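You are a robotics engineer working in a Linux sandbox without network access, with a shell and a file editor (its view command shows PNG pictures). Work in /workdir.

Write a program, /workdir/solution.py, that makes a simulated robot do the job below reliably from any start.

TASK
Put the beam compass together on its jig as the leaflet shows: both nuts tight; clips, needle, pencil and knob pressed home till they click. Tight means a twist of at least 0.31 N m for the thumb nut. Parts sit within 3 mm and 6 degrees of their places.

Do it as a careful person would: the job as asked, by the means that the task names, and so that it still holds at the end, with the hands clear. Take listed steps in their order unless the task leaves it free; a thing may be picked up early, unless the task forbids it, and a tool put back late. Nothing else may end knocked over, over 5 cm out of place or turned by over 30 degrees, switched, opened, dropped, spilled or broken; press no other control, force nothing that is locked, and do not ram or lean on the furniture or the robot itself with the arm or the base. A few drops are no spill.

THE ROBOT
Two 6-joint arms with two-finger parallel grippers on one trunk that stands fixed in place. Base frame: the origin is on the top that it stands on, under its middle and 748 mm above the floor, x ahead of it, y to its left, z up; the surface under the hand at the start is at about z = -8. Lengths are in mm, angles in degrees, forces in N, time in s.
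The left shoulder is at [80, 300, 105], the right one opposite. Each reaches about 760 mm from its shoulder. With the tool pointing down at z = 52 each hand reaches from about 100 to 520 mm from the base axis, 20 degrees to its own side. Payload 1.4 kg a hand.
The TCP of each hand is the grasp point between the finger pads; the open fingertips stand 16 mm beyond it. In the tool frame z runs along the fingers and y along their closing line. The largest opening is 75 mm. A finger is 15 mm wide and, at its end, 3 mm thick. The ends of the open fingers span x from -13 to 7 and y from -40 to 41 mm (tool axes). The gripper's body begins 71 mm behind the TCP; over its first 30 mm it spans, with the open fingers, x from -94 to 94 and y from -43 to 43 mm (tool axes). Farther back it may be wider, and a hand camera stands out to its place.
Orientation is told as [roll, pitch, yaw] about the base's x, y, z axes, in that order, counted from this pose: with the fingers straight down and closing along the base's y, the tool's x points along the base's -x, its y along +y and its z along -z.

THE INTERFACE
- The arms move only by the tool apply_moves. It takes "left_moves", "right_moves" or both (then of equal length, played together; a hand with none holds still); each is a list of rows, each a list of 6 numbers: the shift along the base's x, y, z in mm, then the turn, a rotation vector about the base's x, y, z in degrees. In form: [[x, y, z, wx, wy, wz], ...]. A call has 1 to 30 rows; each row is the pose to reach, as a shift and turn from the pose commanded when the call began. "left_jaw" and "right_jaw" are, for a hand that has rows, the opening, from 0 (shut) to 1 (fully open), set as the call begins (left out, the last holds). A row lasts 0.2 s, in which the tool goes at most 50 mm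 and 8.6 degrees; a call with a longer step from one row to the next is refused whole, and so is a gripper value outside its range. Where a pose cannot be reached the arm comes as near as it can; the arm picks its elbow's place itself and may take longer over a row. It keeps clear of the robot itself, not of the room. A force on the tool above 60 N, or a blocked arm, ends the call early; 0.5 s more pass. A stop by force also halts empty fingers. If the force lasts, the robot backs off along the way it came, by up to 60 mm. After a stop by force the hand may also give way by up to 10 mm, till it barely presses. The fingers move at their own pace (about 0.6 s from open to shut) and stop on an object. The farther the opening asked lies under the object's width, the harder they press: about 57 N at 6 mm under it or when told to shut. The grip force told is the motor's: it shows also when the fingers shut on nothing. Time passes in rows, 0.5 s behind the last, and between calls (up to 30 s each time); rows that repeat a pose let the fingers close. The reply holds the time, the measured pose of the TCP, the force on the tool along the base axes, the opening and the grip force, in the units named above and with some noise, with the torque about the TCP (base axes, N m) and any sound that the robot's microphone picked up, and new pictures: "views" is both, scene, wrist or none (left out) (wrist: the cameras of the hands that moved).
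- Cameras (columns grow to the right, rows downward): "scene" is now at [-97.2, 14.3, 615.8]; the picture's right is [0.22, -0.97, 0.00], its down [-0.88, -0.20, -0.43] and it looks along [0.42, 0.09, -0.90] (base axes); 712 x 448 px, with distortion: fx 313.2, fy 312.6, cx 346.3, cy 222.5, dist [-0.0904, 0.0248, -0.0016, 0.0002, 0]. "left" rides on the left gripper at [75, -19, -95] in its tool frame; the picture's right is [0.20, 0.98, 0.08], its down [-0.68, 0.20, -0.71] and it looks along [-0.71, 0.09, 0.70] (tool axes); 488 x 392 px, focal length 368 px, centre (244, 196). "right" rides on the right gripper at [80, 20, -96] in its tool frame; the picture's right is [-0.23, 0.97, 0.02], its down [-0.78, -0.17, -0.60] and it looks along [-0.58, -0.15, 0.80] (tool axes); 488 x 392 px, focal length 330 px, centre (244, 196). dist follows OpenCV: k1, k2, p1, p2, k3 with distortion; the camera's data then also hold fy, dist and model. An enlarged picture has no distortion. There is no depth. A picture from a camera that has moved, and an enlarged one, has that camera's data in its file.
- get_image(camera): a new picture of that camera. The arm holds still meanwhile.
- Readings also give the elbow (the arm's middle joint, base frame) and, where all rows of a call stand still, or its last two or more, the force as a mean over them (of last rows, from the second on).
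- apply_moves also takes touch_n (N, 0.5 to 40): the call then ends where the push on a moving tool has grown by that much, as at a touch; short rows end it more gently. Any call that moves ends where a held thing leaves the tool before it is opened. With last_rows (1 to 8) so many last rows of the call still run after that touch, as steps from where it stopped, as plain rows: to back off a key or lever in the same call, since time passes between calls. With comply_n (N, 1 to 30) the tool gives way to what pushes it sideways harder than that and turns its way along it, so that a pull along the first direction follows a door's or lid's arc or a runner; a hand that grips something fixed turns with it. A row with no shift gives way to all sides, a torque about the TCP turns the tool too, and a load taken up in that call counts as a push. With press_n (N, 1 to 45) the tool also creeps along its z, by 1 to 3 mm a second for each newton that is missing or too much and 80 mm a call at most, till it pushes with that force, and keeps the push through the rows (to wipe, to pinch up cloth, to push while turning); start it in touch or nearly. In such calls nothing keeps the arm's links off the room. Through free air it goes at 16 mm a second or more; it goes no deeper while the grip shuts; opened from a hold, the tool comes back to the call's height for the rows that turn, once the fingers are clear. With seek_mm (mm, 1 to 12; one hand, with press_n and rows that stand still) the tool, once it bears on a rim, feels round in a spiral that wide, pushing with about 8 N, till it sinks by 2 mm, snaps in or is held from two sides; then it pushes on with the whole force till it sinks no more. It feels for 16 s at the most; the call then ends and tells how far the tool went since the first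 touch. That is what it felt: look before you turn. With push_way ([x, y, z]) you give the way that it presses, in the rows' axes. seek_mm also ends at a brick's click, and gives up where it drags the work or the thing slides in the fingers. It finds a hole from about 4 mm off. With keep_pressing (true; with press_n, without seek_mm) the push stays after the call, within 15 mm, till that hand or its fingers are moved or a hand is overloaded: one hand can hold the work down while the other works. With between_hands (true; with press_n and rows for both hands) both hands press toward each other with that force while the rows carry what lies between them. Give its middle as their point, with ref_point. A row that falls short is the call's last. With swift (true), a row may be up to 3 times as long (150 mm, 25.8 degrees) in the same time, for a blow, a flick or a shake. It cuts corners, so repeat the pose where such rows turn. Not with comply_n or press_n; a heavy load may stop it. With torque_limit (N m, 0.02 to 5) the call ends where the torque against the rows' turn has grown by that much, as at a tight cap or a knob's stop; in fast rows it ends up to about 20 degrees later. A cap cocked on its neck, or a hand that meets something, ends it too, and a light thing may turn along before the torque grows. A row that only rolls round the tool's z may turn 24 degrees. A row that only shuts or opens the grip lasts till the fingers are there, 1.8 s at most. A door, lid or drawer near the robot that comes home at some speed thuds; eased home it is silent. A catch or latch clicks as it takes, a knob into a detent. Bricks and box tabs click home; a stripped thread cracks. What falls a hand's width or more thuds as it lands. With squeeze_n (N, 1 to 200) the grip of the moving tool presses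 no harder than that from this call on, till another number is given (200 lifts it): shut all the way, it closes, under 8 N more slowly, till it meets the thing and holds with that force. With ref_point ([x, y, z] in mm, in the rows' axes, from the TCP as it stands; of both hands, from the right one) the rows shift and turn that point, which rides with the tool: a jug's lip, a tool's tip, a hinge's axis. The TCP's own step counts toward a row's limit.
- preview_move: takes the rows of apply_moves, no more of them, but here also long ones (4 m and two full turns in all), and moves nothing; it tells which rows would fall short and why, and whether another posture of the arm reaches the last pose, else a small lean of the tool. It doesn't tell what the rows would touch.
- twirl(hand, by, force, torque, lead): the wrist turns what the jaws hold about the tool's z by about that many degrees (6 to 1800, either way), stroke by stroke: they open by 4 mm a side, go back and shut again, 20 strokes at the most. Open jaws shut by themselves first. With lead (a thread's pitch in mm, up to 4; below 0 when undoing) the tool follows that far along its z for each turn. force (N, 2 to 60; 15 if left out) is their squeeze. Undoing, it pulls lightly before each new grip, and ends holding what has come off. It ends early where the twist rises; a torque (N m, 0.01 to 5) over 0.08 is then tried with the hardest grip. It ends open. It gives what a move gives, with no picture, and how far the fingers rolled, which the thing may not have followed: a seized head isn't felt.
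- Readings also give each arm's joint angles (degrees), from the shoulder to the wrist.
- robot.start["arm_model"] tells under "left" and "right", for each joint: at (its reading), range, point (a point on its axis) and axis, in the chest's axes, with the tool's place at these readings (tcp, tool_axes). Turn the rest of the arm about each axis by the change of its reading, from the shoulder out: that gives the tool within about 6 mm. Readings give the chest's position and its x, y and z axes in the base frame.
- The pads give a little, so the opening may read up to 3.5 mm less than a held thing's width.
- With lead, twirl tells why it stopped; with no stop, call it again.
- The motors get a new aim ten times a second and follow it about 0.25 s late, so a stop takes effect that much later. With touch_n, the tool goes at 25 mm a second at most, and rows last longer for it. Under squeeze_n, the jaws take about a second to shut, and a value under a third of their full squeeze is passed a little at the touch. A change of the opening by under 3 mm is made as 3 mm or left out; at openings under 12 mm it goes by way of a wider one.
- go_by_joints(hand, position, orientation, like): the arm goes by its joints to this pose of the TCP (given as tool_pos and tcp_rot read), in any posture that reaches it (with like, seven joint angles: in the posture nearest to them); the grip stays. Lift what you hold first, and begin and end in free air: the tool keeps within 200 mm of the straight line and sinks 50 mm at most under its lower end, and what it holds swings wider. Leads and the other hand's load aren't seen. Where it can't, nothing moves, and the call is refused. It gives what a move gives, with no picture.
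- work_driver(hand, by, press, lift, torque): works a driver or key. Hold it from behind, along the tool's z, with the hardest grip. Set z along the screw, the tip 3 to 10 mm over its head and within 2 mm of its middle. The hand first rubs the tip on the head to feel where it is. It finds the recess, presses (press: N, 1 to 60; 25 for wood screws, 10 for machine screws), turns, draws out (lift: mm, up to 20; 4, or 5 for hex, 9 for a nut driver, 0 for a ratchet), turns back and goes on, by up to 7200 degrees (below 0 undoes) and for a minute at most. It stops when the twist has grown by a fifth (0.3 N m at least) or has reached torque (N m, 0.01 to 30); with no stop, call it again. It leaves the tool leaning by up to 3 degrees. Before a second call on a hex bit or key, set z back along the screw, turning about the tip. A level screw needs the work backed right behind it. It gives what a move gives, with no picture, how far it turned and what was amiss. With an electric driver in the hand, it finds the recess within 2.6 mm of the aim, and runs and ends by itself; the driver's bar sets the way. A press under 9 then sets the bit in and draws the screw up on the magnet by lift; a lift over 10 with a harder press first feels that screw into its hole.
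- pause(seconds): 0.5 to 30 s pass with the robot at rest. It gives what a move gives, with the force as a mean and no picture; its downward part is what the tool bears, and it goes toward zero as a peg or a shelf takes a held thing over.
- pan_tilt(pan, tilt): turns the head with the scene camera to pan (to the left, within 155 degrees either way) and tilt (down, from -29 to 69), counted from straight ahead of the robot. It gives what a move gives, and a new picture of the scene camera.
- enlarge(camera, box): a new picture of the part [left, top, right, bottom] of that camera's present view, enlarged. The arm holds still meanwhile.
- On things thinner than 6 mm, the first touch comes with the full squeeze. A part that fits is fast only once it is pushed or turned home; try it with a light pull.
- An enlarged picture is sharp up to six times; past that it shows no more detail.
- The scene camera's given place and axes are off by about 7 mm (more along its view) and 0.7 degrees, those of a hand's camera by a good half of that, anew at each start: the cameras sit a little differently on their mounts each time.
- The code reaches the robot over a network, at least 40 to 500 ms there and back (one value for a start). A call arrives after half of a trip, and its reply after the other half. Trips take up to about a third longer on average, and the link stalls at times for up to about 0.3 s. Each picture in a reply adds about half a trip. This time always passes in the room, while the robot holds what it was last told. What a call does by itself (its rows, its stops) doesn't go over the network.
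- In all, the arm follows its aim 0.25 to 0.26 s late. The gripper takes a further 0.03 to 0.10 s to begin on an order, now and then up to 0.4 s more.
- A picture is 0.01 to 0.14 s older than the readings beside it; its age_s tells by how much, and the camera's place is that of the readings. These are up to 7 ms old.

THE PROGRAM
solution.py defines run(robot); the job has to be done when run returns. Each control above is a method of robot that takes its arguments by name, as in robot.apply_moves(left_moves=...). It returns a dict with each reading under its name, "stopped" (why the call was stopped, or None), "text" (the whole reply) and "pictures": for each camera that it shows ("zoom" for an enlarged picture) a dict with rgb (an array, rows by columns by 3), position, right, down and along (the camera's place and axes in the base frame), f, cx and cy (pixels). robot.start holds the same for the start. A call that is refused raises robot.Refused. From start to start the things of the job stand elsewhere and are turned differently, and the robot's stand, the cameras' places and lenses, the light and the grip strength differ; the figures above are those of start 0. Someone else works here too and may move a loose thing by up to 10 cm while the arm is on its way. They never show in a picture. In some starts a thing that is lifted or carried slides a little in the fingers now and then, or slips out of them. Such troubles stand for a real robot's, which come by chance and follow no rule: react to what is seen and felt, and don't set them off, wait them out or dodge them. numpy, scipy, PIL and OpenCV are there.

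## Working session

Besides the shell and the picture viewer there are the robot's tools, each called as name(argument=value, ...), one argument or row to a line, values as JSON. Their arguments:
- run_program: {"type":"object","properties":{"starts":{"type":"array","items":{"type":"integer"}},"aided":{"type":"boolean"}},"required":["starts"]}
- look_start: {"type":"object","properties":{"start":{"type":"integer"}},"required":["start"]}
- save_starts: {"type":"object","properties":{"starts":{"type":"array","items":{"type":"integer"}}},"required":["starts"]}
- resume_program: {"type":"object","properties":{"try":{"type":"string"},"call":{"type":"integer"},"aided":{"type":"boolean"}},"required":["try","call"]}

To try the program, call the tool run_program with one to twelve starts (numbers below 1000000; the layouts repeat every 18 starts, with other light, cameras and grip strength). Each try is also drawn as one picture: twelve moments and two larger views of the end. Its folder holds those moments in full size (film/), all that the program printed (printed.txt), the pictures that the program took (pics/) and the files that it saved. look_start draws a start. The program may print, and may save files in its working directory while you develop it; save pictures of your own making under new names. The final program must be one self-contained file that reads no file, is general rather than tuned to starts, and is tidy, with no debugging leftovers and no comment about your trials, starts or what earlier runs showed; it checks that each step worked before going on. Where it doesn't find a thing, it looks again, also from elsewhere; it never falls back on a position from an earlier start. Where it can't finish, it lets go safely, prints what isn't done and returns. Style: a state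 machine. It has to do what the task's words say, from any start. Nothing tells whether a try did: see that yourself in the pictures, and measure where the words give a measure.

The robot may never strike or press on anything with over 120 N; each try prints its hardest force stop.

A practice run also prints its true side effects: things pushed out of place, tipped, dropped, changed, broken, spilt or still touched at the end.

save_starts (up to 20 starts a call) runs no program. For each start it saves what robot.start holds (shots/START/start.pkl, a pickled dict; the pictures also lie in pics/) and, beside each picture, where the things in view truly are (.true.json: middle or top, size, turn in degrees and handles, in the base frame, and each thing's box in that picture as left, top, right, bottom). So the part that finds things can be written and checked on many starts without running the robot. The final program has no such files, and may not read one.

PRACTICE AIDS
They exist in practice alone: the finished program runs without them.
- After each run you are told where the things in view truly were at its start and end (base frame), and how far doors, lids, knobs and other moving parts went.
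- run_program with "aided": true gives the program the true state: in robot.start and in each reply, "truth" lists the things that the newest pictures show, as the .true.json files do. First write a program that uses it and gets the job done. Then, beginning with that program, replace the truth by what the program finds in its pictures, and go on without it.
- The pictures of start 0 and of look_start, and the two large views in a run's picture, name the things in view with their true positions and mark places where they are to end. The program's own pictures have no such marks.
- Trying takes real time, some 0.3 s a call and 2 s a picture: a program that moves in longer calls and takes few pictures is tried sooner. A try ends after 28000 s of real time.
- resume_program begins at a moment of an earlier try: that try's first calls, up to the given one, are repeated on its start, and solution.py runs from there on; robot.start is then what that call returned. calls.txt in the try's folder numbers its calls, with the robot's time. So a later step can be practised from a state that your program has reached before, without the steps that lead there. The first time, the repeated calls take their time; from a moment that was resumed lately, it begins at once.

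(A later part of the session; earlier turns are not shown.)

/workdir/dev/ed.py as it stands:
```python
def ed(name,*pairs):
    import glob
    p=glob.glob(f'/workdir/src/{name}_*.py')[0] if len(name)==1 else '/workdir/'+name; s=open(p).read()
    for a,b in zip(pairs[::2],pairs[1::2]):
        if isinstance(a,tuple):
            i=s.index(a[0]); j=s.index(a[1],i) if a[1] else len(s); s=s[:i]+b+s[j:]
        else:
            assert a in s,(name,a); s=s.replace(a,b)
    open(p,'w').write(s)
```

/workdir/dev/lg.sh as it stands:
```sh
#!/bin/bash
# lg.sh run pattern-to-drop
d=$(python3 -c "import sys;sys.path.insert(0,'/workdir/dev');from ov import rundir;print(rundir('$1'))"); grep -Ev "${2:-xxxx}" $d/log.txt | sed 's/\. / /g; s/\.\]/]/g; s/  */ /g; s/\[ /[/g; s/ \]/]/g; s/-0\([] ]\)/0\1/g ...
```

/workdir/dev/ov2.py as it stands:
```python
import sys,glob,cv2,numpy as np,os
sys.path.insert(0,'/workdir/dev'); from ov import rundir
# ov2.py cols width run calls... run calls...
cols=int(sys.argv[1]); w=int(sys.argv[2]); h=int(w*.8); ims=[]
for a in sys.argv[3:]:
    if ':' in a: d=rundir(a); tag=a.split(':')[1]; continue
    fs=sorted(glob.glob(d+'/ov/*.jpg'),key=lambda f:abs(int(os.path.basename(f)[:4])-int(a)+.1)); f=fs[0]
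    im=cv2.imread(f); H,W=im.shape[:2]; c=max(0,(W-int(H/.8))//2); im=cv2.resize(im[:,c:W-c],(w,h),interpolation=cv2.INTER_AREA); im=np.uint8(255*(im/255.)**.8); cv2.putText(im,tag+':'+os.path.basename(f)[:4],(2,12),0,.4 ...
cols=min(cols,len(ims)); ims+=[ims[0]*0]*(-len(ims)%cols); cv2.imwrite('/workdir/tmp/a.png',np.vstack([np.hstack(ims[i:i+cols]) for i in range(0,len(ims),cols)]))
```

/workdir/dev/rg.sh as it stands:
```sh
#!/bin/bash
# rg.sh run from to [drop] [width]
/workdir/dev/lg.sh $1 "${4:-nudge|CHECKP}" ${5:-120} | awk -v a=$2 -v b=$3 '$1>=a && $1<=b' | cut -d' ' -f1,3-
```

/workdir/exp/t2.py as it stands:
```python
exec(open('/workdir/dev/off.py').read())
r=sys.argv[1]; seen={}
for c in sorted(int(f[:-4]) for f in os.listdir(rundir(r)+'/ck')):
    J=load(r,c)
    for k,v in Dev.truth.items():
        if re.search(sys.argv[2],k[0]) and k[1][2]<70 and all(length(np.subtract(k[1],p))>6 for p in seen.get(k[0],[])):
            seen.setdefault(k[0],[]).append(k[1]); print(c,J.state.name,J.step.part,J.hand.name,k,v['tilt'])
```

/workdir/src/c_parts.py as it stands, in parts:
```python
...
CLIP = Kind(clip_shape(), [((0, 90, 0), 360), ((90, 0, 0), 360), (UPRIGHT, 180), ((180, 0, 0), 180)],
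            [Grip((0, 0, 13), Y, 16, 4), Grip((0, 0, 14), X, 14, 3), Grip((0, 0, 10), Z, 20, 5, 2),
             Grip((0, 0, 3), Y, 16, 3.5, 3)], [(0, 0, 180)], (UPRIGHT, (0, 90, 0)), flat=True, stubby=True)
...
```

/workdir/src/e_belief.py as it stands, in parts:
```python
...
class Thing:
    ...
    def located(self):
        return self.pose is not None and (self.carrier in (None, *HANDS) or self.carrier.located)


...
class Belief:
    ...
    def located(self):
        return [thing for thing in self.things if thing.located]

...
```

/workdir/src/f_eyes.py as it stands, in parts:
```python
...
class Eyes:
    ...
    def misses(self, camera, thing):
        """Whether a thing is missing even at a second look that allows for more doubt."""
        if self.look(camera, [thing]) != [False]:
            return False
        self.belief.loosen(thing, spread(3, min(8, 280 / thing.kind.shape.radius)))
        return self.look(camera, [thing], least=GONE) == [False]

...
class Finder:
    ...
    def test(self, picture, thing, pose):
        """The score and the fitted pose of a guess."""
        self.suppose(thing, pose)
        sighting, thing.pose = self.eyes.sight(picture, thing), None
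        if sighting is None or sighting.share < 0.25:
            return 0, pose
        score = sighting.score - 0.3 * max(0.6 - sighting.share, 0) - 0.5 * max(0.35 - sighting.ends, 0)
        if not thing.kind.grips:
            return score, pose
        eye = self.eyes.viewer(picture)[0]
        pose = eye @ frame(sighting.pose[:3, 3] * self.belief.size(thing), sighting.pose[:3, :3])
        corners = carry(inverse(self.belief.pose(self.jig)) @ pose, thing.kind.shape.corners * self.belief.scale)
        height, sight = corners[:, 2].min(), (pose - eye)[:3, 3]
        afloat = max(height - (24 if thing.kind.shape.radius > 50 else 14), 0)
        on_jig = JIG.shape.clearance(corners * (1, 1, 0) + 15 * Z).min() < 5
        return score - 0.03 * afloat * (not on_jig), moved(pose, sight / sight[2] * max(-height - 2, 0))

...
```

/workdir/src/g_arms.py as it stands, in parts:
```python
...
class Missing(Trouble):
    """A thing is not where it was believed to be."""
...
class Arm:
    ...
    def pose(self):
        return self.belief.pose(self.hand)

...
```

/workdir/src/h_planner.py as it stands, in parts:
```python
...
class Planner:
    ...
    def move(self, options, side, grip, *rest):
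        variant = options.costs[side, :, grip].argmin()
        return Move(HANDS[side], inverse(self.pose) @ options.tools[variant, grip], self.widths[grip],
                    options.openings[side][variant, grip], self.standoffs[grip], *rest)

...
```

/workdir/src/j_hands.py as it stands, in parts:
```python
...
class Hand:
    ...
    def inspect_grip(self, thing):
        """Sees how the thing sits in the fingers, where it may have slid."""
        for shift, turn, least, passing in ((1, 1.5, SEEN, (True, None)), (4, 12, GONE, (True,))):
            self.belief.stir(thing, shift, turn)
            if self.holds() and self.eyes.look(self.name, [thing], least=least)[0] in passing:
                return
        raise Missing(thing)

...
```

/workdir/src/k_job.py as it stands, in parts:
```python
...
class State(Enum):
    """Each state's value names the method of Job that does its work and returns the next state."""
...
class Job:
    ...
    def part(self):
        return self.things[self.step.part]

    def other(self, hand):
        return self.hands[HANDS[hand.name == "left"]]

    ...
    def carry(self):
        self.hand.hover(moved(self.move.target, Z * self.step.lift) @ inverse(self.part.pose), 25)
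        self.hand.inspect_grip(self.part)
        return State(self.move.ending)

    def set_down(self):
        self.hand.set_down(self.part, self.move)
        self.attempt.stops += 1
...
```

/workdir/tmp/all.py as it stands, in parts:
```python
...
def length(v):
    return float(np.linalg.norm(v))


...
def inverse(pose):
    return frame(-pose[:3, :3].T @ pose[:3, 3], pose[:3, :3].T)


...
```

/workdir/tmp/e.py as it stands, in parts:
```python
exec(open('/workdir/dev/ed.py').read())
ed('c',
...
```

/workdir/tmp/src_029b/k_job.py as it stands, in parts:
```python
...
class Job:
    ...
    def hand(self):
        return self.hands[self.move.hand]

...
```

View /workdir/tmp/a.png

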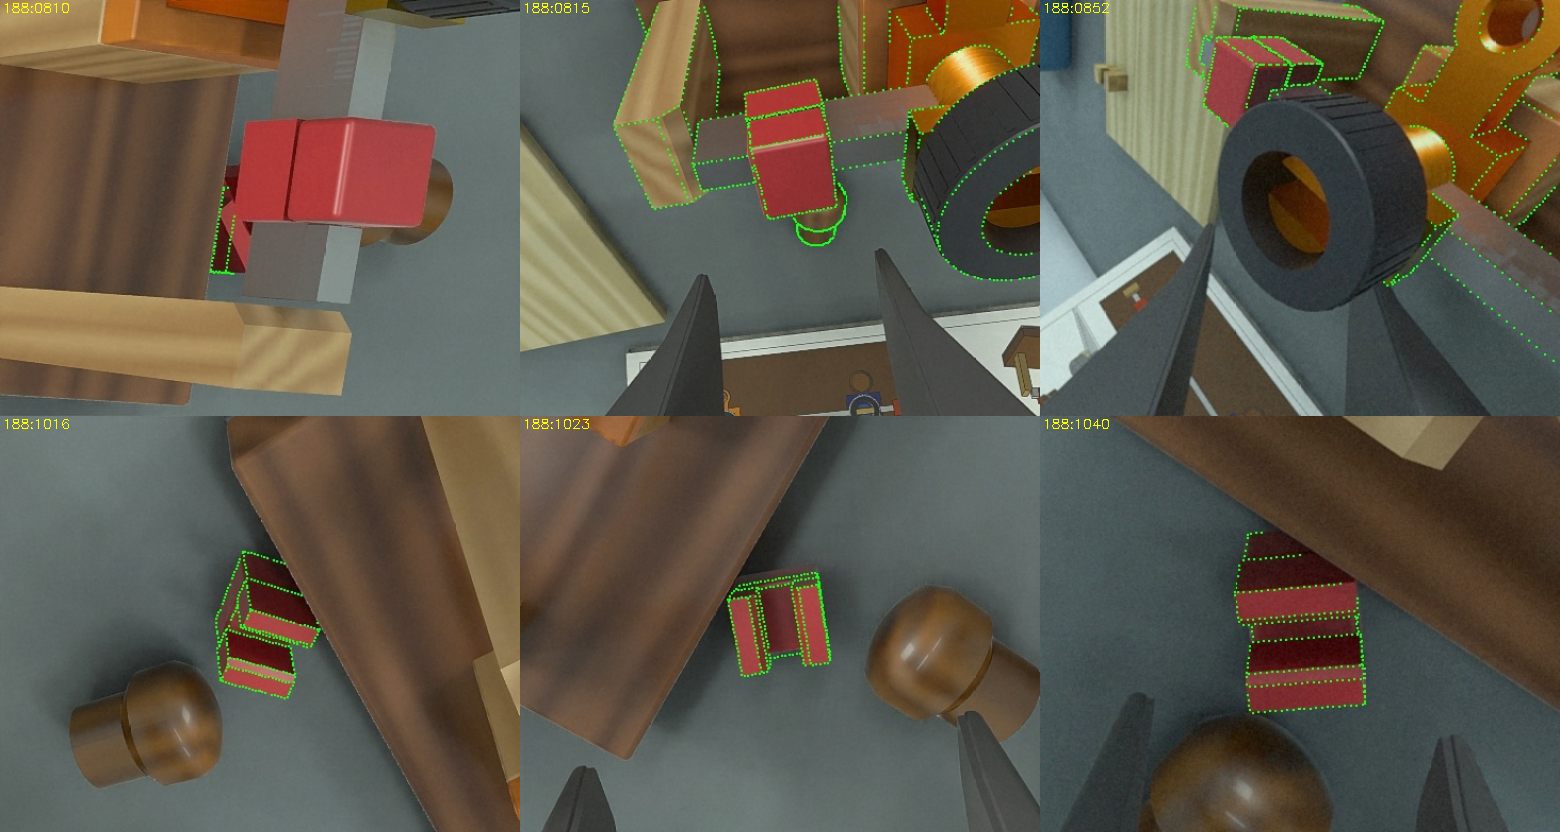

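```bash
cd /workdir && python3 - <<'E'
exec(open('/workdir/dev/ed.py').read())
ed('f','''        corners = carry(inverse(self.belief.pose(self.jig)) @ pose, thing.kind.shape.corners * self.belief.scale)
        height,''','''        others = [self.belief.pose(other) for other in self.belief.located() if other.kind is thing.kind]
        if any(length(carry(pose - other, thing.kind.shape.middle)) < 11 for other in others):
            return 0, pose
        corners = carry(inverse(self.belief.pose(self.jig)) @ pose, thing.kind.shape.corners * self.belief.scale)
        height,''')
ed('k','''        self.hand.inspect_grip(self.part)
        return State(self.move.ending)
''','''        self.hand.inspect_grip(self.part)
        if self.part.kind is CLIP and self.move.ending == "insert" and self.eyes.misses("scene", self.part):
            raise Missing(self.part)
        return State(self.move.ending)
''')
E
grep -h TROUBLE runs/049_start{186,193,191,196,184}/log.txt | cut -c1-150; dev/rg.sh 049:191 712 1330 'nudge|see |aim|push|miss|CHECKPOINT|tipped|exam .* (-?0(\.[0-4][0-9]*)?) \[' 110 | head -50;  python3 exp/t2.py 049:191 'beam board'
```

```text
294 462s TROUBLE approach the pad 2 is not where it was
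767 1364s TROUBLE set_down the left arm did not get there: out of reach
607 949s TROUBLE take the clip 1 is not where it should be
658 1020s TROUBLE set_down the right arm did not get there: out of reach
782 1188s TROUBLE press the right arm did not get there: stopped in row 3 (right hand): the arm was blocked; the commanded pose is now the measured on
796 1399s TROUBLE take the right hand does not get into place
835 1469s TROUBLE approach the clip 2 is not where it was
1223 2092s TROUBLE take the right hand does not get into place
713 VERIFY clip 1 [-0.6 0.1 -0.1 0.9 -1.7 -0.4]
727 exam left clip 2 0.83 [169 -126 8] up [0 0 -1]
727 exam settle clip 2 [0.1 -0.3 -0.1]
727 PLAN clip 2 left set_down cost 52.4 open 32 lean 53/37 cpu 15.5
729 PLAN clip 2 left set_down cost 52.4 open 32 lean 127/37 cpu 11.1
739 exam settle needle [0.1 -0.1 -0.3]
739 PLAN needle right slide cost 1.6 open 33 lean 8/8 cpu 0.5
741 PLAN needle right slide cost 1.4 open 33 lean 8/8 cpu 0.2
766 exam scene clip 2 0.76 [174 -111 11] up [0 0 -1]
781 exam left clip 2 0.72 [175 -108 8] up [0 0 -1]
781 exam settle clip 2 [0.1 0.1 -0.3]
781 PLAN clip 2 right set_down cost 46.4 open 44 lean 52/37 cpu 17.4
784 PLAN clip 2 right set_down cost 46.9 open 44 lean 52/37 cpu 12.5
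796 TROUBLE take the right hand does not get into place
818 exam scene jig 0.85 [283 44 37] up [0 0 1]
824 exam scene beam board 0.82 [254 -207 28] up [0 0 1]
824 SURVEY 1.056 jig[277 42 44] leaflet[578 -37 131] beam board[255 -196 29] needle head[292 120 83] pen
835 TROUBLE approach the clip 2 is not where it was
847 exam scene clip 2 0.7 [178 -89 12] up [0 0 -1]
894 exam right clip 2 0.77 [180 -92 14] up [-0.1 0.2 1]
895 exam right clip 2 0.52 [282 -179 7] up [-0.2 -0.2 1]
905 exam left clip 2 0.73 [179 -91 9] up [0 0 -1]
905 exam settle clip 2 [0.7 0.3 -1.1]
905 PLAN clip 2 left insert cost 6.7 open 41 lean 158/15 cpu 4.4
909 PLAN clip 2 right set_down cost 57.6 open 41 lean 15/15 cpu 11.1
921 PLAN clip 2 right set_down cost 49.2 open 0 lean 15/12 cpu 8.5
927 dip 7.6 5.1 [-1.3 -1.7 0.7]
942 exam right clip 2 0.79 [244 50 33] up [0 0 -1]
942 exam settle clip 2 [0.3 0 -1]
942 PLAN clip 2 right set_down cost 42.3 open 37 lean 52/37 cpu 11.6
944 PLAN clip 2 right set_down cost 42.4 open 37 lean 52/37 cpu 7.3
956 PLAN clip 2 right set_down cost 32.3 open 0 lean 53/37 cpu 2.3
965 dip 9.3 7.7 [-0.1 -0.9 0.3]
979 exam left clip 2 0.93 [418 138 7] up [-1 0.1 0]
979 exam settle clip 2 [0 -0.5 -1.9]
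979 PLAN clip 2 left insert cost 16.3 open 37 lean 37/53 cpu 0.9
981 PLAN clip 2 left insert cost 16.0 open 37 lean 37/53 cpu 0.1
1001 PLAN clip 2 left insert cost 13.1 open 0 lean 38/53 cpu 0.0
1024 dip 11.5 12.7 [1.6 0 0.6]
1027 INSERT clip 2 [0.3 -0.3 1.6 -2.8 0.7 -1]
1029 PLACE clip 2 [0.3 -0.5 1.6 -2.8 0.7 -1]
1031 VERIFY clip 2 [0.4 -0.3 1.9 0.4 -1.4 -0.4]
1045 PLAN clip 2 right insert cost 7.0 open 26 lean 21/0 cpu 0.5
1061 CALL apply_moves {'swift': False} heard: snap
1067 PLAN clip 2 left insert cost 1.7 open 37 lean 24/0 cpu 0.5
1069 VERIFY clip 2 [-0.6 0 -0.1 0.5 1.6 0.3]
1076 exam scene needle 0.77 [136 -136 66] up [0 0 1]
1083 exam settle needle [0.3 -0.2 -0.9]
1083 PLAN needle right slide cost 1.3 open 33 lean 7/7 cpu 0.4
1085 PLAN needle right slide cost 1.2 open 33 lean 7/7 cpu 0.3
4 CHOOSE_STEP needle head left ('beam board', (300.0, -238.0, 34.0)) 0
756 CHOOSE_STEP clip 2 right ('beam board', (323.0, -257.0, 34.0)) 0
756 CHOOSE_STEP clip 2 right ('beam board', (327.0, -271.0, 37.0)) 1
756 CHOOSE_STEP clip 2 right ('beam board', (289.0, -227.0, 34.0)) 0
784 TAKE clip 2 right ('beam board', (259.0, -213.0, 34.0)) 0
796 RECOVER clip 2 right ('beam board', (257.0, -207.0, 34.0)) 0
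796 RECOVER clip 2 right ('beam board', (258.0, -201.0, 34.0)) 0
1101 CHOOSE_STEP needle right ('beam board', (287.0, -210.0, 34.0)) 0
```

```bash
cd /workdir && dev/rg.sh 049:191 741 800 'nudge|see .* (jig|nut|pad|knob|needle h|pencil h|head)|aim|push|CHECKPOINT|tipped|exam .* (-?0(\.[0-4][0-9]*)?) \[' 120 | head -50; cat exp/t3.py; python3 exp/t3.py 049:191 'beam board|compass needle' 740 800; python3 dev/ov2.py 3 520 049:191 24 738 755 758 824 1075
```

```text
741 PLAN needle right slide cost 1.4 open 33 lean 8/8 cpu 0.2
744 see right beam board True [0.96 e0.97 b0.97 c1.00 sh0.45 su2] d 0.9mm 0.1deg
744 see right pencil True [0.80 e0.83 b0.84 c0.94 sh0.64 su0] d 0.4mm 0.0deg
744 see right clip 1 True [0.76 e0.76 b0.76 c1.00 sh0.60 su1] d 0.1mm 0.1deg
744 see right clip 2 None d 0.0mm 0.0deg
744 see right beam True [0.62 e0.74 b0.78 c0.61 sh0.06 su0] [0.59 e0.69 b0.73 c0.66 sh0.06 su1] d 0.1mm 0.0deg
745 see right needle True [0.81 e0.86 b0.87 c0.87 sh0.62 su1] d 0.2mm 0.0deg
747 see right needle True [0.80 e0.84 b0.85 c0.89 sh0.65 su1] d 0.6mm 0.2deg
747 miss [0.27 0.4 0.04 0.11 0.16 0.12] F [-0.1 -0.4 -1]
749 see right needle True [0.81 e0.84 b0.85 c0.92 sh0.63 su1] d 0.5mm 0.1deg
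749 miss [0.55 0.72 0.46 -0.23 -0.1 0.06] F [-0.3 0.3 0]
756 see scene beam board False [0.08 e0.10 b0.10 c0.77 sh0.62 su1] [0.09 e0.11 b0.11 c0.77 sh0.61 su1] d 0.0mm 0.0
758 see scene clip 2 False [-0.04 e0.04 b0.08 c0.12 sh1.00 su1] [0.00 e0.17 b0.21 c0.68 sh1.00 su28] d 0.0mm 0.0de
766 exam scene clip 2 0.76 [174 -111 11] up [0 0 -1]
770 see scene clip 2 True [0.76 e0.76 b0.76 c1.00 sh1.00 su0] d 0.1mm 0.0deg
775 see right beam board False [0.09 e0.19 b0.21 c0.62 sh0.46 su24] [0.15 e0.25 b0.26 c0.76 sh0.33 su27] d 0.0mm 0
775 see right clip 1 True [0.77 e0.79 b0.79 c1.00 sh0.79 su8] d 0.5mm 0.4deg
781 exam left clip 2 0.72 [175 -108 8] up [0 0 -1]
781 see left clip 2 True [0.72 e0.75 b0.75 c1.00 sh1.00 su0] d 0.0mm 0.0deg
781 exam settle clip 2 [0.1 0.1 -0.3]
781 PLAN clip 2 right set_down cost 46.4 open 44 lean 52/37 cpu 17.4
784 PLAN clip 2 right set_down cost 46.9 open 44 lean 52/37 cpu 12.5
787 see right beam board False [0.15 e0.20 b0.21 c0.78 sh0.61 su10] [0.16 e0.20 b0.21 c0.79 sh0.60 su8] d 0.0mm 0.
787 see right clip 1 True [0.80 e0.80 b0.80 c1.00 sh0.62 su1] d 0.1mm 0.2deg
787 see right beam True [0.72 e0.76 b0.77 c0.94 sh0.35 su8] d 0.7mm 0.2deg
788 see right clip 2 True [0.67 e0.73 b0.73 c0.93 sh0.92 su2] d 0.6mm 0.6deg
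790 see right clip 2 True [0.02 e0.19 b0.20 c0.52 sh1.00 su4] [0.68 e0.74 b0.74 c0.92 sh0.93 su12] d 9.8mm 0.9deg
790 miss [35.21 -15.87 4.84 2.42 6.29 -3.36] F [-0.4 -9.2 13.3]
792 see right clip 2 True [0.57 e0.67 b0.67 c0.91 sh0.91 su26] [0.70 e0.73 b0.73 c0.91 sh0.91 su1] d 3.4mm 0.7deg
792 miss [35.9 -15.59 3.96 1.5 7.33 -3.22] F [2.5 -10.9 16.6]
794 see right clip 2 True [0.39 e0.62 b0.62 c0.91 sh0.91 su69] [0.67 e0.70 b0.71 c0.91 sh0.91 su2] d 4.3mm 0.9deg
794 miss [36.38 -15.71 3.48 0.98 7.68 -3.98] F [-2 -8.1 15.1]
796 see right clip 2 True [0.56 e0.64 b0.64 c0.90 sh0.91 su19] [0.68 e0.71 b0.71 c0.90 sh0.91 su1] d 2.9mm 1.0deg
796 miss [35.95 -16.55 3.28 0.93 7.95 -3.43] F [-3.6 -8.4 14.9]
796 TROUBLE take the right hand does not get into place
exec(open('/workdir/dev/off.py').read())
r,rx,a,b=sys.argv[1:5]; c=max(int(f[:-4]) for f in os.listdir(rundir(r)+'/ck')); J=load(r,c)
print('scale',J.belief.scale,'jig yaw',np.degrees(np.arctan2(*J.belief.pose(J.jig)[1::-1,0])).round(1))
for t in sorted(Dev.truth.values(),key=lambda t:t['call']):
    if re.search(rx,t['name']) and int(a)<=t['call']<=int(b): print(t['call'],t['name'][:14],t.get('centre'),t.get('size'),t.get('turn_deg',t.get('turn')))
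scale 1.055188721345302 jig yaw -101.6
749 compass needle [184.0, -171.0, 70.0] [13.0, 13.0, 115.0] None
750 beam board [300.0, -238.0, 34.0] [159.0, 301.0, 69.0] None
750 compass needle [184.0, -172.0, 70.0] [13.0, 13.0, 115.0] None
751 compass needle [184.0, -172.0, 72.0] [13.0, 13.0, 115.0] None
751 beam board [300.0, -239.0, 34.0] [159.0, 301.0, 69.0] None
752 compass needle [206.0, -194.0, 73.0] [13.0, 13.0, 115.0] None
752 beam board [323.0, -257.0, 34.0] [159.0, 301.0, 69.0] None
753 compass needle [205.0, -221.0, 78.0] [13.0, 13.0, 115.0] None
753 beam board [327.0, -271.0, 37.0] [159.0, 301.0, 69.0] None
754 compass needle [196.0, -208.0, 70.0] [13.0, 13.0, 115.0] None
754 beam board [319.0, -261.0, 34.0] [159.0, 301.0, 69.0] None
755 compass needle [168.0, -171.0, 70.0] [13.0, 13.0, 115.0] None
755 beam board [289.0, -227.0, 34.0] [159.0, 301.0, 69.0] None
756 compass needle [164.0, -168.0, 71.0] [13.0, 13.0, 115.0] None
773 beam board [286.0, -225.0, 34.0] [159.0, 301.0, 69.0] None
773 compass needle [164.0, -168.0, 70.0] [13.0, 13.0, 115.0] None
776 compass needle [141.0, -146.0, 70.0] [13.0, 13.0, 115.0] None
785 beam board [259.0, -213.0, 34.0] [159.0, 301.0, 69.0] None
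785 compass needle [141.0, -147.0, 70.0] [13.0, 13.0, 115.0] None
789 compass needle [143.0, -136.0, 70.0] [13.0, 13.0, 115.0] None
790 beam board [257.0, -207.0, 34.0] [159.0, 301.0, 69.0] None
790 compass needle [144.0, -136.0, 70.0] [13.0, 13.0, 115.0] None
792 compass needle [145.0, -133.0, 70.0] [13.0, 13.0, 115.0] None
792 beam board [258.0, -205.0, 34.0] [159.0, 301.0, 69.0] None
794 compass needle [146.0, -129.0, 70.0] [13.0, 13.0, 115.0] None
794 beam board [258.0, -201.0, 34.0] [159.0, 301.0, 69.0] None
798 compass needle [146.0, -126.0, 70.0] [13.0, 13.0, 115.0] None
798 beam board [258.0, -199.0, 34.0] [159.0, 301.0, 69.0] None
```

View /workdir/tmp/a.png

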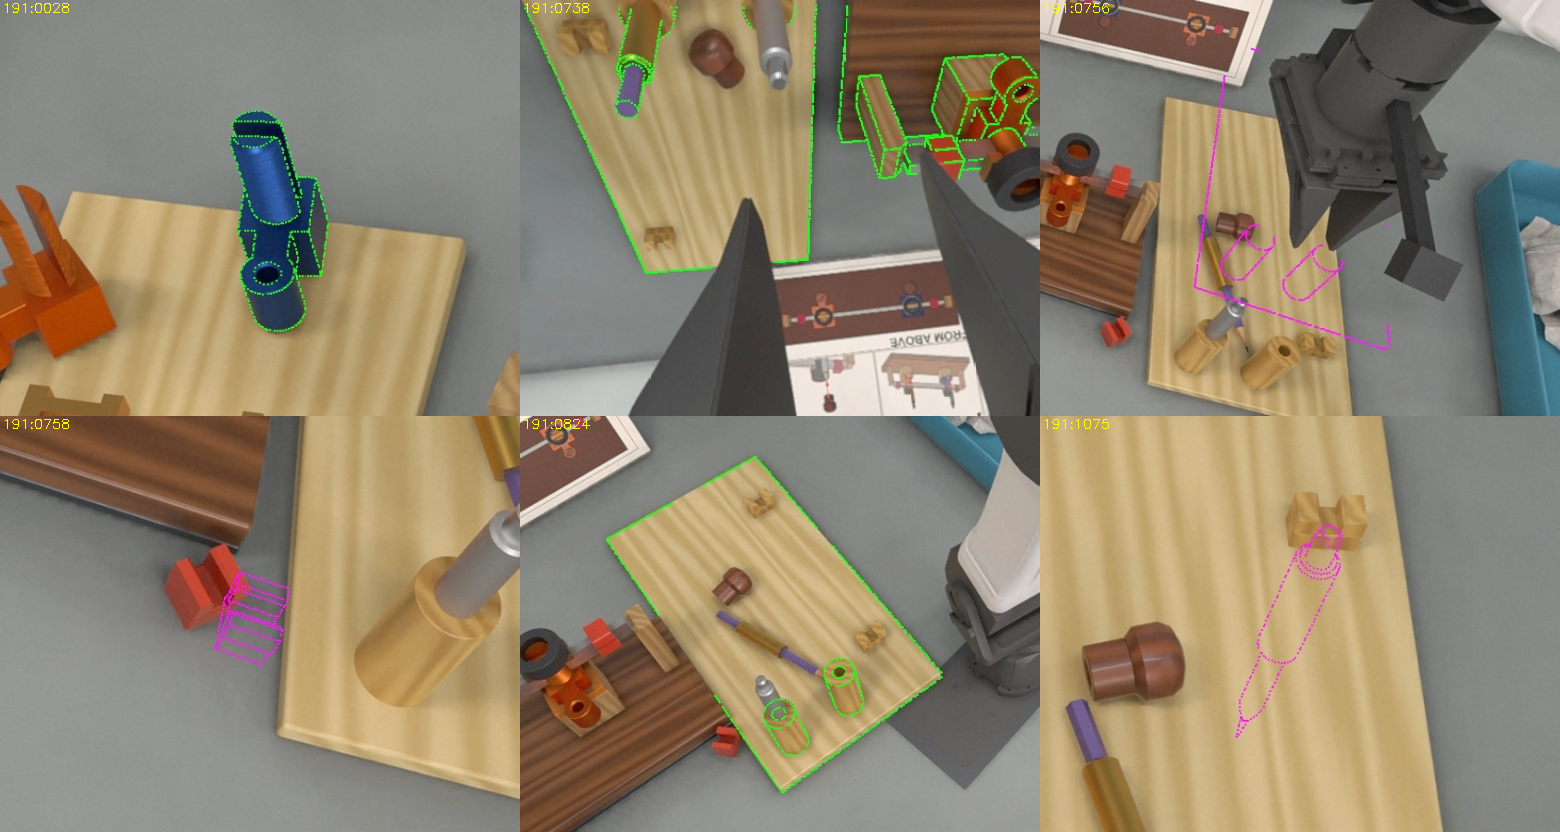

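```bash
cd /workdir && wc -l src/*.py && cat src/k_job.py
```

```text
   144 src/a_geometry.py
   129 src/b_shapes.py
   222 src/c_parts.py
   271 src/d_vision.py
   235 src/e_belief.py
   350 src/f_eyes.py
   368 src/g_arms.py
   288 src/h_planner.py
   170 src/i_assembly.py
   351 src/j_hands.py
   419 src/k_job.py
  2947 total


# --------------------------------------------------------------------------- the state machine

MOST_SETBACKS = 10
AWKWARD_COST = 40
CLIP_HOLD_COST = 15
PRESSING_ROOM = Shape([box(45, 100, (80, 300), "paper")], spacing=100)
KIT = {"jig": JIG, "leaflet": LEAFLET, "beam board": BEAM_BOARD, "needle head": NEEDLE_HEAD, "pencil head": PENCIL_HEAD,
       "pencil": PENCIL, "needle": NEEDLE, "pad 1": PAD, "pad 2": PAD, "nut 1": NUT, "nut 2": NUT,
       "clip 1": CLIP, "clip 2": CLIP, "knob": KNOB, "beam": BEAM, "head board": HEAD_BOARD}
BOARD_SEATS = {BEAM: [(48, 0, 17.3)], NEEDLE: HOLDER_SEATS, PENCIL: HOLDER_SEATS}


class State(Enum):
    """Each state's value names the method of Job that does its work and returns the next state."""
    CLEAR_VIEW = "clear_view"
    CHOOSE_STEP = "choose_step"
    SURVEY = "survey"
    CALIBRATE = "calibrate"
    LOCATE = "locate"
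    APPROACH = "approach"
    PLAN = "plan"
    TAKE = "take"
    CARRY = "carry"
    SET_DOWN = "set_down"
    HAND_OVER = "hand_over"
    PUT_BACK = "put_back"
    INSERT = "insert"
    STOW = "stow"
    SLIDE = "slide"
    PLACE = "place"
    SCREW = "screw"
    BRACE = "brace"
    PRESS = "press"
    VERIFY = "verify"
    END_STEP = "end_step"
    STAND_UP = "stand_up"
    RECOVER = "recover"
    INSPECT = "inspect"
    REPORT = "report"
    DONE = None


@dataclass
class Attempt:
    """What has happened so far in the present step."""
    setbacks: list = field(default_factory=list)
    refuted: list = field(default_factory=list)
    shunned: list = field(default_factory=list)
    stops: int = 0
    origin: np.ndarray = None
    second_chance: bool = False


class Job:
    def __init__(self, robot):
        self.link = Link(robot)
        self.things = {name: Thing(name, kind) for name, kind in KIT.items()}
        self.jig = self.things["jig"]
        self.belief = Belief(list(self.things.values()))
        self.eyes = Eyes(self.link, self.belief)
        self.finder = Finder(self.eyes, self.jig)
        self.room = Room(self.belief, self.eyes, self.jig)
        self.assembly = Assembly(self.things, self.belief, self.eyes)
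        self.hands = {name: Hand(Arm(name, self.link, self.belief, self.room), self.eyes, self.assembly)
                      for name in HANDS}
        self.state, self.todo, self.uncalibrated = State.CLEAR_VIEW, list(STEPS), list(HANDS)
        self.hand, self.move, self.attempt, self.upright = self.hands["left"], None, Attempt(), True

    @property
    def step(self):
        return (self.todo or STEPS[-1:])[0]

    @property
    def part(self):
        return self.things[self.step.part]

    def other(self, hand):
        return self.hands[HANDS[hand.name == "left"]]

    def run(self):
        while self.state is not State.DONE:
            try:
                self.state = getattr(self, self.state.value)()
            except Trouble as trouble:
                print(f"{self.state.name}: {trouble}")
                self.attempt.setbacks.append(trouble)
                self.state = State.RECOVER if len(self.attempt.setbacks) <= MOST_SETBACKS + 3 else State.REPORT

    def hands_near(self, point):
        return sorted(self.hands.values(), key=lambda hand: length(ARM_FOOT[hand.name] - point))

    def park_hands(self):
        for hand in self.hands.values():
            hand.park()

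    def reachable(self, name, tool):
        other = self.other(self.hands[name])
        if not other.arm.held():
            other.park()
        return self.hands[name].arm.reaches(tool)

    def seek(self, thing, camera="scene", cells=None, likely=()):
        """Searches for a thing: on its seats on the beam board, then outward from where it was last known."""
        board = self.things["beam board"]
        seats = BOARD_SEATS.get(thing.kind, []) if board.located else []
        likely = [*likely, *(self.belief.pose(board) @ frame(np.array(seat) * self.belief.scale, Z * 90) for seat in seats)]
        cells = cells or cells_near(thing.hint)[:9 if thing.kind.grips and len(self.attempt.setbacks) < 2 else None]
        return self.finder.find(camera, thing, cells, likely, self.attempt.refuted)

    def seek_by_hand(self, thing, likely=()):
        """Searches with the hands' cameras, which see behind what stands in the scene camera's way."""
        for cell in [thing.hint * (1, 1, 0), *cells_near(thing.hint)[:6]]:
            for hand in self.hands_near(cell):
                self.other(hand).park()
                self.finder.tiles.clear()
                if hand.view(cell, 330) and self.seek(thing, hand.name, [cell], likely):
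                    return True
        return False

    def confirm_from_afar(self, spot, pose):
        for hand in self.hands_near(spot):
            self.other(hand).park()
            in_view = any(hand.view(spot, distance) for distance in (220, 275, 330, 400))
            if in_view and self.finder.confirm(hand.name, self.part, pose):
                self.hand = hand
                return True
        return False

    def adopt(self, move):
        if move is None:
            raise Unreachable(self.part)
        self.move, self.hand = move, self.hands[move.hand]

    def next_move(self, leeway, giver=None):
        planner = Planner(self.room, self.part, self.step.lift, self.attempt.shunned)
        if self.step.fastening == "slide":
            return planner.sliding_move(self.assembly.seat(self.step), self.reachable)
        return planner.first_move(self.assembly.seat(self.step), self.step.fastening == "screw", leeway,
                                  self.attempt.stops, self.reachable, giver)

    def pushing_move(self, arm, thing, neighbours):
        """A good grip for pushing a seated thing down, by choice one in which the robot allows a hard push."""
        moves = Planner(self.room, thing, 0, self.attempt.shunned).pushing_grips(arm.hand, neighbours)
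        return next((move for force, extra in ((36, 3), (26, 12)) for move in moves if move.cost < moves[0].cost + extra
                     and arm.can_push(self.belief.pose(thing) @ move.tool, move.standoff, force)), moves[0])

    def clear_view(self):
        for hand in self.hands.values():
            hand.arm.relax()
            hand.arm.follow([hand.arm.raised(hand.arm.joints, 150), PARKED[hand.name]], 30)
        return State.CHOOSE_STEP

    def choose_step(self):
        if len(self.attempt.setbacks) > MOST_SETBACKS:
            self.park_hands()
            return State.REPORT
        if not self.jig.located:
            return State.SURVEY
        if self.uncalibrated:
            return State.CALIBRATE
        if not self.upright:
            return State.STAND_UP
        if self.step.fastening == "stow" and len(self.attempt.setbacks) + self.attempt.stops > 0:
            return State.END_STEP
        return State.LOCATE if self.todo else State.INSPECT

    def survey(self):
        """Finds the jig and everything around it."""
        self.park_hands()
        self.finder.tiles.clear()
        self.eyes.turn_head(self.jig.hint)
        self.eyes.balance("scene")
        if not (self.seek(self.jig) or self.seek_by_hand(self.jig)):
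            raise Trouble("the jig was not found")
        leaflet = self.things["leaflet"]
        behind = self.belief.pose(self.jig) @ LEAFLET.resting(LEAFLET.rests[0][0], 0, 275 * Y, 1)
        self.belief.put(leaflet, behind, spread((40, 40, 3), (0.5, 0.5, 5)))
        self.eyes.look("scene", [leaflet], border=40)
        for thing in self.things.values():
            if not thing.located:
                side = -1 if re.search("head|pad|nut", thing.name) else 1
                thing.hint = carry(self.belief.pose(self.jig), 250 * side * X)
                (self.finder.trace_board if thing.name == "head board" else self.seek)(thing)
        return State.CHOOSE_STEP

    def calibrate(self):
        self.park_hands()
        self.hands[self.uncalibrated[0]].calibrate()
        self.uncalibrated.pop(0)
        self.todo = self.assembly.precautions() + STEPS
        return State.CHOOSE_STEP

    def locate(self):
        """Makes sure of the jig's place and the part's, and after a setback of the boards' too."""
        boards = [thing for thing in self.belief.located() if thing.kind.fittings and self.attempt.setbacks]
        for thing in (self.jig, *boards, self.part):
            if thing.located and self.eyes.look("scene", [thing], border=30) == [False]:
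                self.belief.lose(thing)
        if not all(thing.located for thing in (self.jig, *boards)):
            return State.SURVEY
        if not self.part.located:
            self.park_hands()
            self.finder.tiles.clear()
            likely = [self.assembly.seat(self.step) @ frame(Z * self.step.rest)] if self.attempt.origin is not None else []
            if not (self.seek(self.part, likely=likely) or self.seek_by_hand(self.part, likely)):
                self.attempt.refuted.clear()
                raise Trouble(f"the {self.part.name} was not found")
        return State.APPROACH

    def approach(self):
        """Takes a close look at the part, which a former try may have left on its seat."""
        move, spot = self.next_move(leeway=15), self.eyes.corners(self.part).mean(axis=0)
        pose = self.belief.pose(self.part)
        if move:
            self.adopt(move)
            self.hand.approach(self.part, move)
        if not (move and self.hand.sees(self.part) and self.finder.confirm(self.hand.name, self.part, pose)
                or self.confirm_from_afar(spot, pose)):
            self.belief.lose(self.part)
            self.attempt.refuted.append(spot)
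            raise Trouble(f"the {self.part.name} is not where it was")
        if self.assembly.entered(self.step) and self.step.fastening in ("press", "stow"):
            return State.VERIFY if self.step.fastening == "press" else State.END_STEP
        if self.assembly.seated(self.step) and self.step.fastening == "place":
            return State.VERIFY
        self.finder.settle(self.part)
        return State.PLAN

    def plan(self):
        move, held = self.next_move(leeway=2 + len(self.attempt.setbacks)), self.part.carrier in HANDS
        easy = held or move and move.cost < AWKWARD_COST
        if self.assembly.board.located and not (easy or any(step.fastening == "slide" for step in self.todo)):
            self.todo = self.assembly.with_room(self.todo)
            if self.step.fastening == "slide":
                return State.CHOOSE_STEP
        self.adopt(move)
        if held:
            return State.CARRY
        return State.END_STEP if self.step.fastening == "stow" and self.move.ending != "insert" else State.TAKE

    def take(self):
        self.hand.grip(self.part, self.move)
        if self.step.fastening == "slide" or self.step.fastening == "screw" and self.assembly.entered(self.step):
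            return State(self.step.fastening)
        tool = self.hand.arm.pose
        self.attempt.origin = moved(tool, (self.belief.pose(self.part) - tool)[:3, 3] * (1, 1, 0))
        self.attempt.second_chance = True
        self.hand.lift(self.part, self.step.lift)
        return State.PLAN

    def carry(self):
        self.hand.hover(moved(self.move.target, Z * self.step.lift) @ inverse(self.part.pose), 25)
        self.hand.inspect_grip(self.part)
        if self.part.kind is CLIP and self.move.ending == "insert" and self.eyes.misses("scene", self.part):
            raise Missing(self.part)
        return State(self.move.ending)

    def set_down(self):
        self.hand.set_down(self.part, self.move)
        self.attempt.stops += 1
        if self.attempt.stops > 3:
            raise Trouble(f"the {self.step.part} was set down too often")
        return State.CHOOSE_STEP

    def hand_over(self):
        giver = self.hand
        self.attempt.stops += 1
        self.adopt(self.next_move(leeway=0.1, giver=giver.name))
        self.hand.grip(self.part, self.move)
        if not self.hand.holds():
            raise Trouble(f"the {self.hand.name} hand missed the {self.step.part}")
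        giver.let_go(self.part, 50, self.hand.name)
        self.hand.lift(self.part, 10)
        return State.PLAN

    def put_back(self):
        """Brings the part back to its spot, with the tool as high and as turned as when it took it."""
        pose = self.attempt.origin @ self.part.pose
        self.move.target = self.move.place = moved(pose, (self.attempt.origin - pose)[:3, 3] * (1, 1, 0))
        self.hand.hover(moved(self.move.target, Z * self.step.lift) @ inverse(self.part.pose), 25)
        return State.SET_DOWN

    def insert(self):
        """After a setback the other hand's camera watches too, and the hand feels around for longer."""
        self.link.clicked, helper = False, self.other(self.hand)
        if self.attempt.setbacks and helper.view(self.assembly.nose(self.step), 240):
            self.hand.insert(self.step, [helper.name], (0, 2 * Y, -2 * Y, X, -X, 3 * Y, -3 * Y, Z, -Z))
            helper.park()
        else:
            self.hand.insert(self.step, [], (0, 0, Y, -Y))
        return State.PLACE if self.step.fastening == "press" else State(self.step.fastening)

    def stow(self):
        self.hand.lower(self.step)
        self.hand.let_go(self.part, self.move.standoff, None)
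        if self.eyes.misses(self.hand.name, self.part):
            raise Missing(self.part)
        return State.END_STEP

    def slide(self):
        shift = self.hand.drag(self.part, self.assembly.seat(self.step), self.move.standoff)
        self.assembly.follow_board(shift)
        return State.END_STEP

    def place(self):
        self.hand.lower(self.step)
        self.hand.let_go(self.part, self.move.standoff, self.jig)
        return State.VERIFY

    def screw(self):
        self.hand.screw(self.step)
        return State.VERIFY

    def brace(self):
        """The far hand takes hold of the beam or, where that is out of easy reach, of the clip on its own side."""
        presser, holds = self.hands[self.step.presser], {}
        presser.park()
        self.upright = False
        kept_free = PRESSING_ROOM, self.assembly.seat(self.step) @ frame(Z * self.part.kind.grips[0].point[2]), 1
        clips = [step.part for step in STEPS if step.base == "beam" and step.presser != presser.name and step not in self.todo]
        for name in ("beam", *clips):
            with contextlib.suppress(Trouble):
                holds[name] = self.pushing_move(self.other(presser).arm, self.things[name], [kept_free])
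        if not holds:
            raise Trouble("no hand can hold the beam")
        name = min(holds, key=lambda each: holds[each].cost + CLIP_HOLD_COST * (each in clips))
        self.adopt(holds[name])
        self.hand.grip(self.things[name], self.move)
        return State.PRESS

    def press(self):
        helper = self.hand
        neighbours = [(shape, pose, 1) for shape, pose in self.eyes.body(helper.name)]
        self.adopt(self.pushing_move(self.other(helper).arm, self.part, neighbours))
        self.hand.grip(self.part, self.move)
        self.hand.press(self.step, helper)
        self.hand.let_go(self.part, self.move.standoff, self.jig)
        helper.let_go(self.things["beam"], 25, self.jig)
        if not self.link.clicked:
            raise Trouble(f"the {self.step.part} did not click")
        return State.VERIFY

    def verify(self):
        """A pressed part is home once it has clicked; any other has to be seen on its seat."""
        step = self.step
        pressed = step.fastening == "press" and self.link.clicked
        unpressed = step.fastening == "press" and not pressed
        self.assembly.unsettle()
        for height in (step.rest * unpressed, self.assembly.height(step)):
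            self.assembly.expect(step, height)
            if self.assembly.watch(step, self.hand.name, "scene") is not False or pressed:
                break
        else:
            raise Missing(self.part)
        if not (pressed or (self.assembly.entered if unpressed else self.assembly.seated)(step)):
            raise Trouble(f"the {step.part} does not sit well")
        return State.BRACE if unpressed else State.END_STEP

    def end_step(self):
        self.todo.pop(0)
        self.attempt, self.link.clicked = Attempt(), False
        return State.CHOOSE_STEP

    def stand_up(self):
        """With its points in front the compass tips easily. Where it has, a hand stands it up again."""
        self.park_hands()
        self.upright = not self.assembly.tipped()
        if not self.upright:
            self.attempt.setbacks.append(Trouble("the compass has tipped"))
            for step in (each for each in STEPS if each not in self.todo):
                self.assembly.expect(step)
            beam, hand = self.things["beam"], HANDS[len(self.attempt.setbacks) % 2]
            self.adopt(Planner(self.room, beam).pushing_grips(hand, spares=(32, 24))[0])
            self.hand.stand_up(beam, self.move)
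        return State.CHOOSE_STEP

    def recover(self):
        """Frees the hands from the work, and goes on from what is still in them."""
        trouble = self.attempt.setbacks[-1]
        self.upright &= self.step.fastening != "press"
        if len(self.attempt.setbacks) > 1 or not isinstance(trouble, Missing):
            self.attempt.shunned.append((self.hand.name, self.hand.arm.joints))
        for hand in [each for each in (self.hand, self.other(self.hand)) if not each.withdraw(self.step.lift)]:
            if not hand.withdraw(self.step.lift):
                raise Trouble(f"the {hand.name} hand does not come free")
        if self.part.located and self.part.carrier in HANDS:
            self.hand = self.hands[self.part.carrier]
            hopeful = self.step.taper or self.attempt.second_chance and not isinstance(trouble, Missing)
            self.attempt.second_chance = False
            return State.PLAN if hopeful and len(self.attempt.setbacks) <= MOST_SETBACKS else State.PUT_BACK
        if isinstance(trouble, Missing) and trouble.thing is self.part and self.part.located:
            if isinstance(trouble, Unreachable):
                self.attempt.refuted.append(self.eyes.corners(self.part).mean(axis=0))
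            self.belief.lose(self.part)
        return State.CHOOSE_STEP

    def inspect(self):
        """Looks the finished compass over, with each hand's camera in turn."""
        verdicts = {step.part: set() for step in STEPS}
        for hand in self.hands.values():
            self.other(hand).park()
            for step in STEPS * hand.view(self.assembly.seat(STEPS[2])[:3, 3], 300):
                self.assembly.expect(step)
                verdicts[step.part].add(self.assembly.watch(step, hand.name) and self.assembly.seated(step, 2))
                self.assembly.expect(step)
        self.park_hands()
        self.todo = [step for step in STEPS if verdicts[step.part] - {None} == {False}]
        return State.REPORT

    def report(self):
        undone = [step.part for step in self.todo if step in STEPS]
        print("Not done: " + ", ".join(undone) if undone else "The compass is assembled.")
        return State.DONE


def run(robot):
    Job(robot).run()
```

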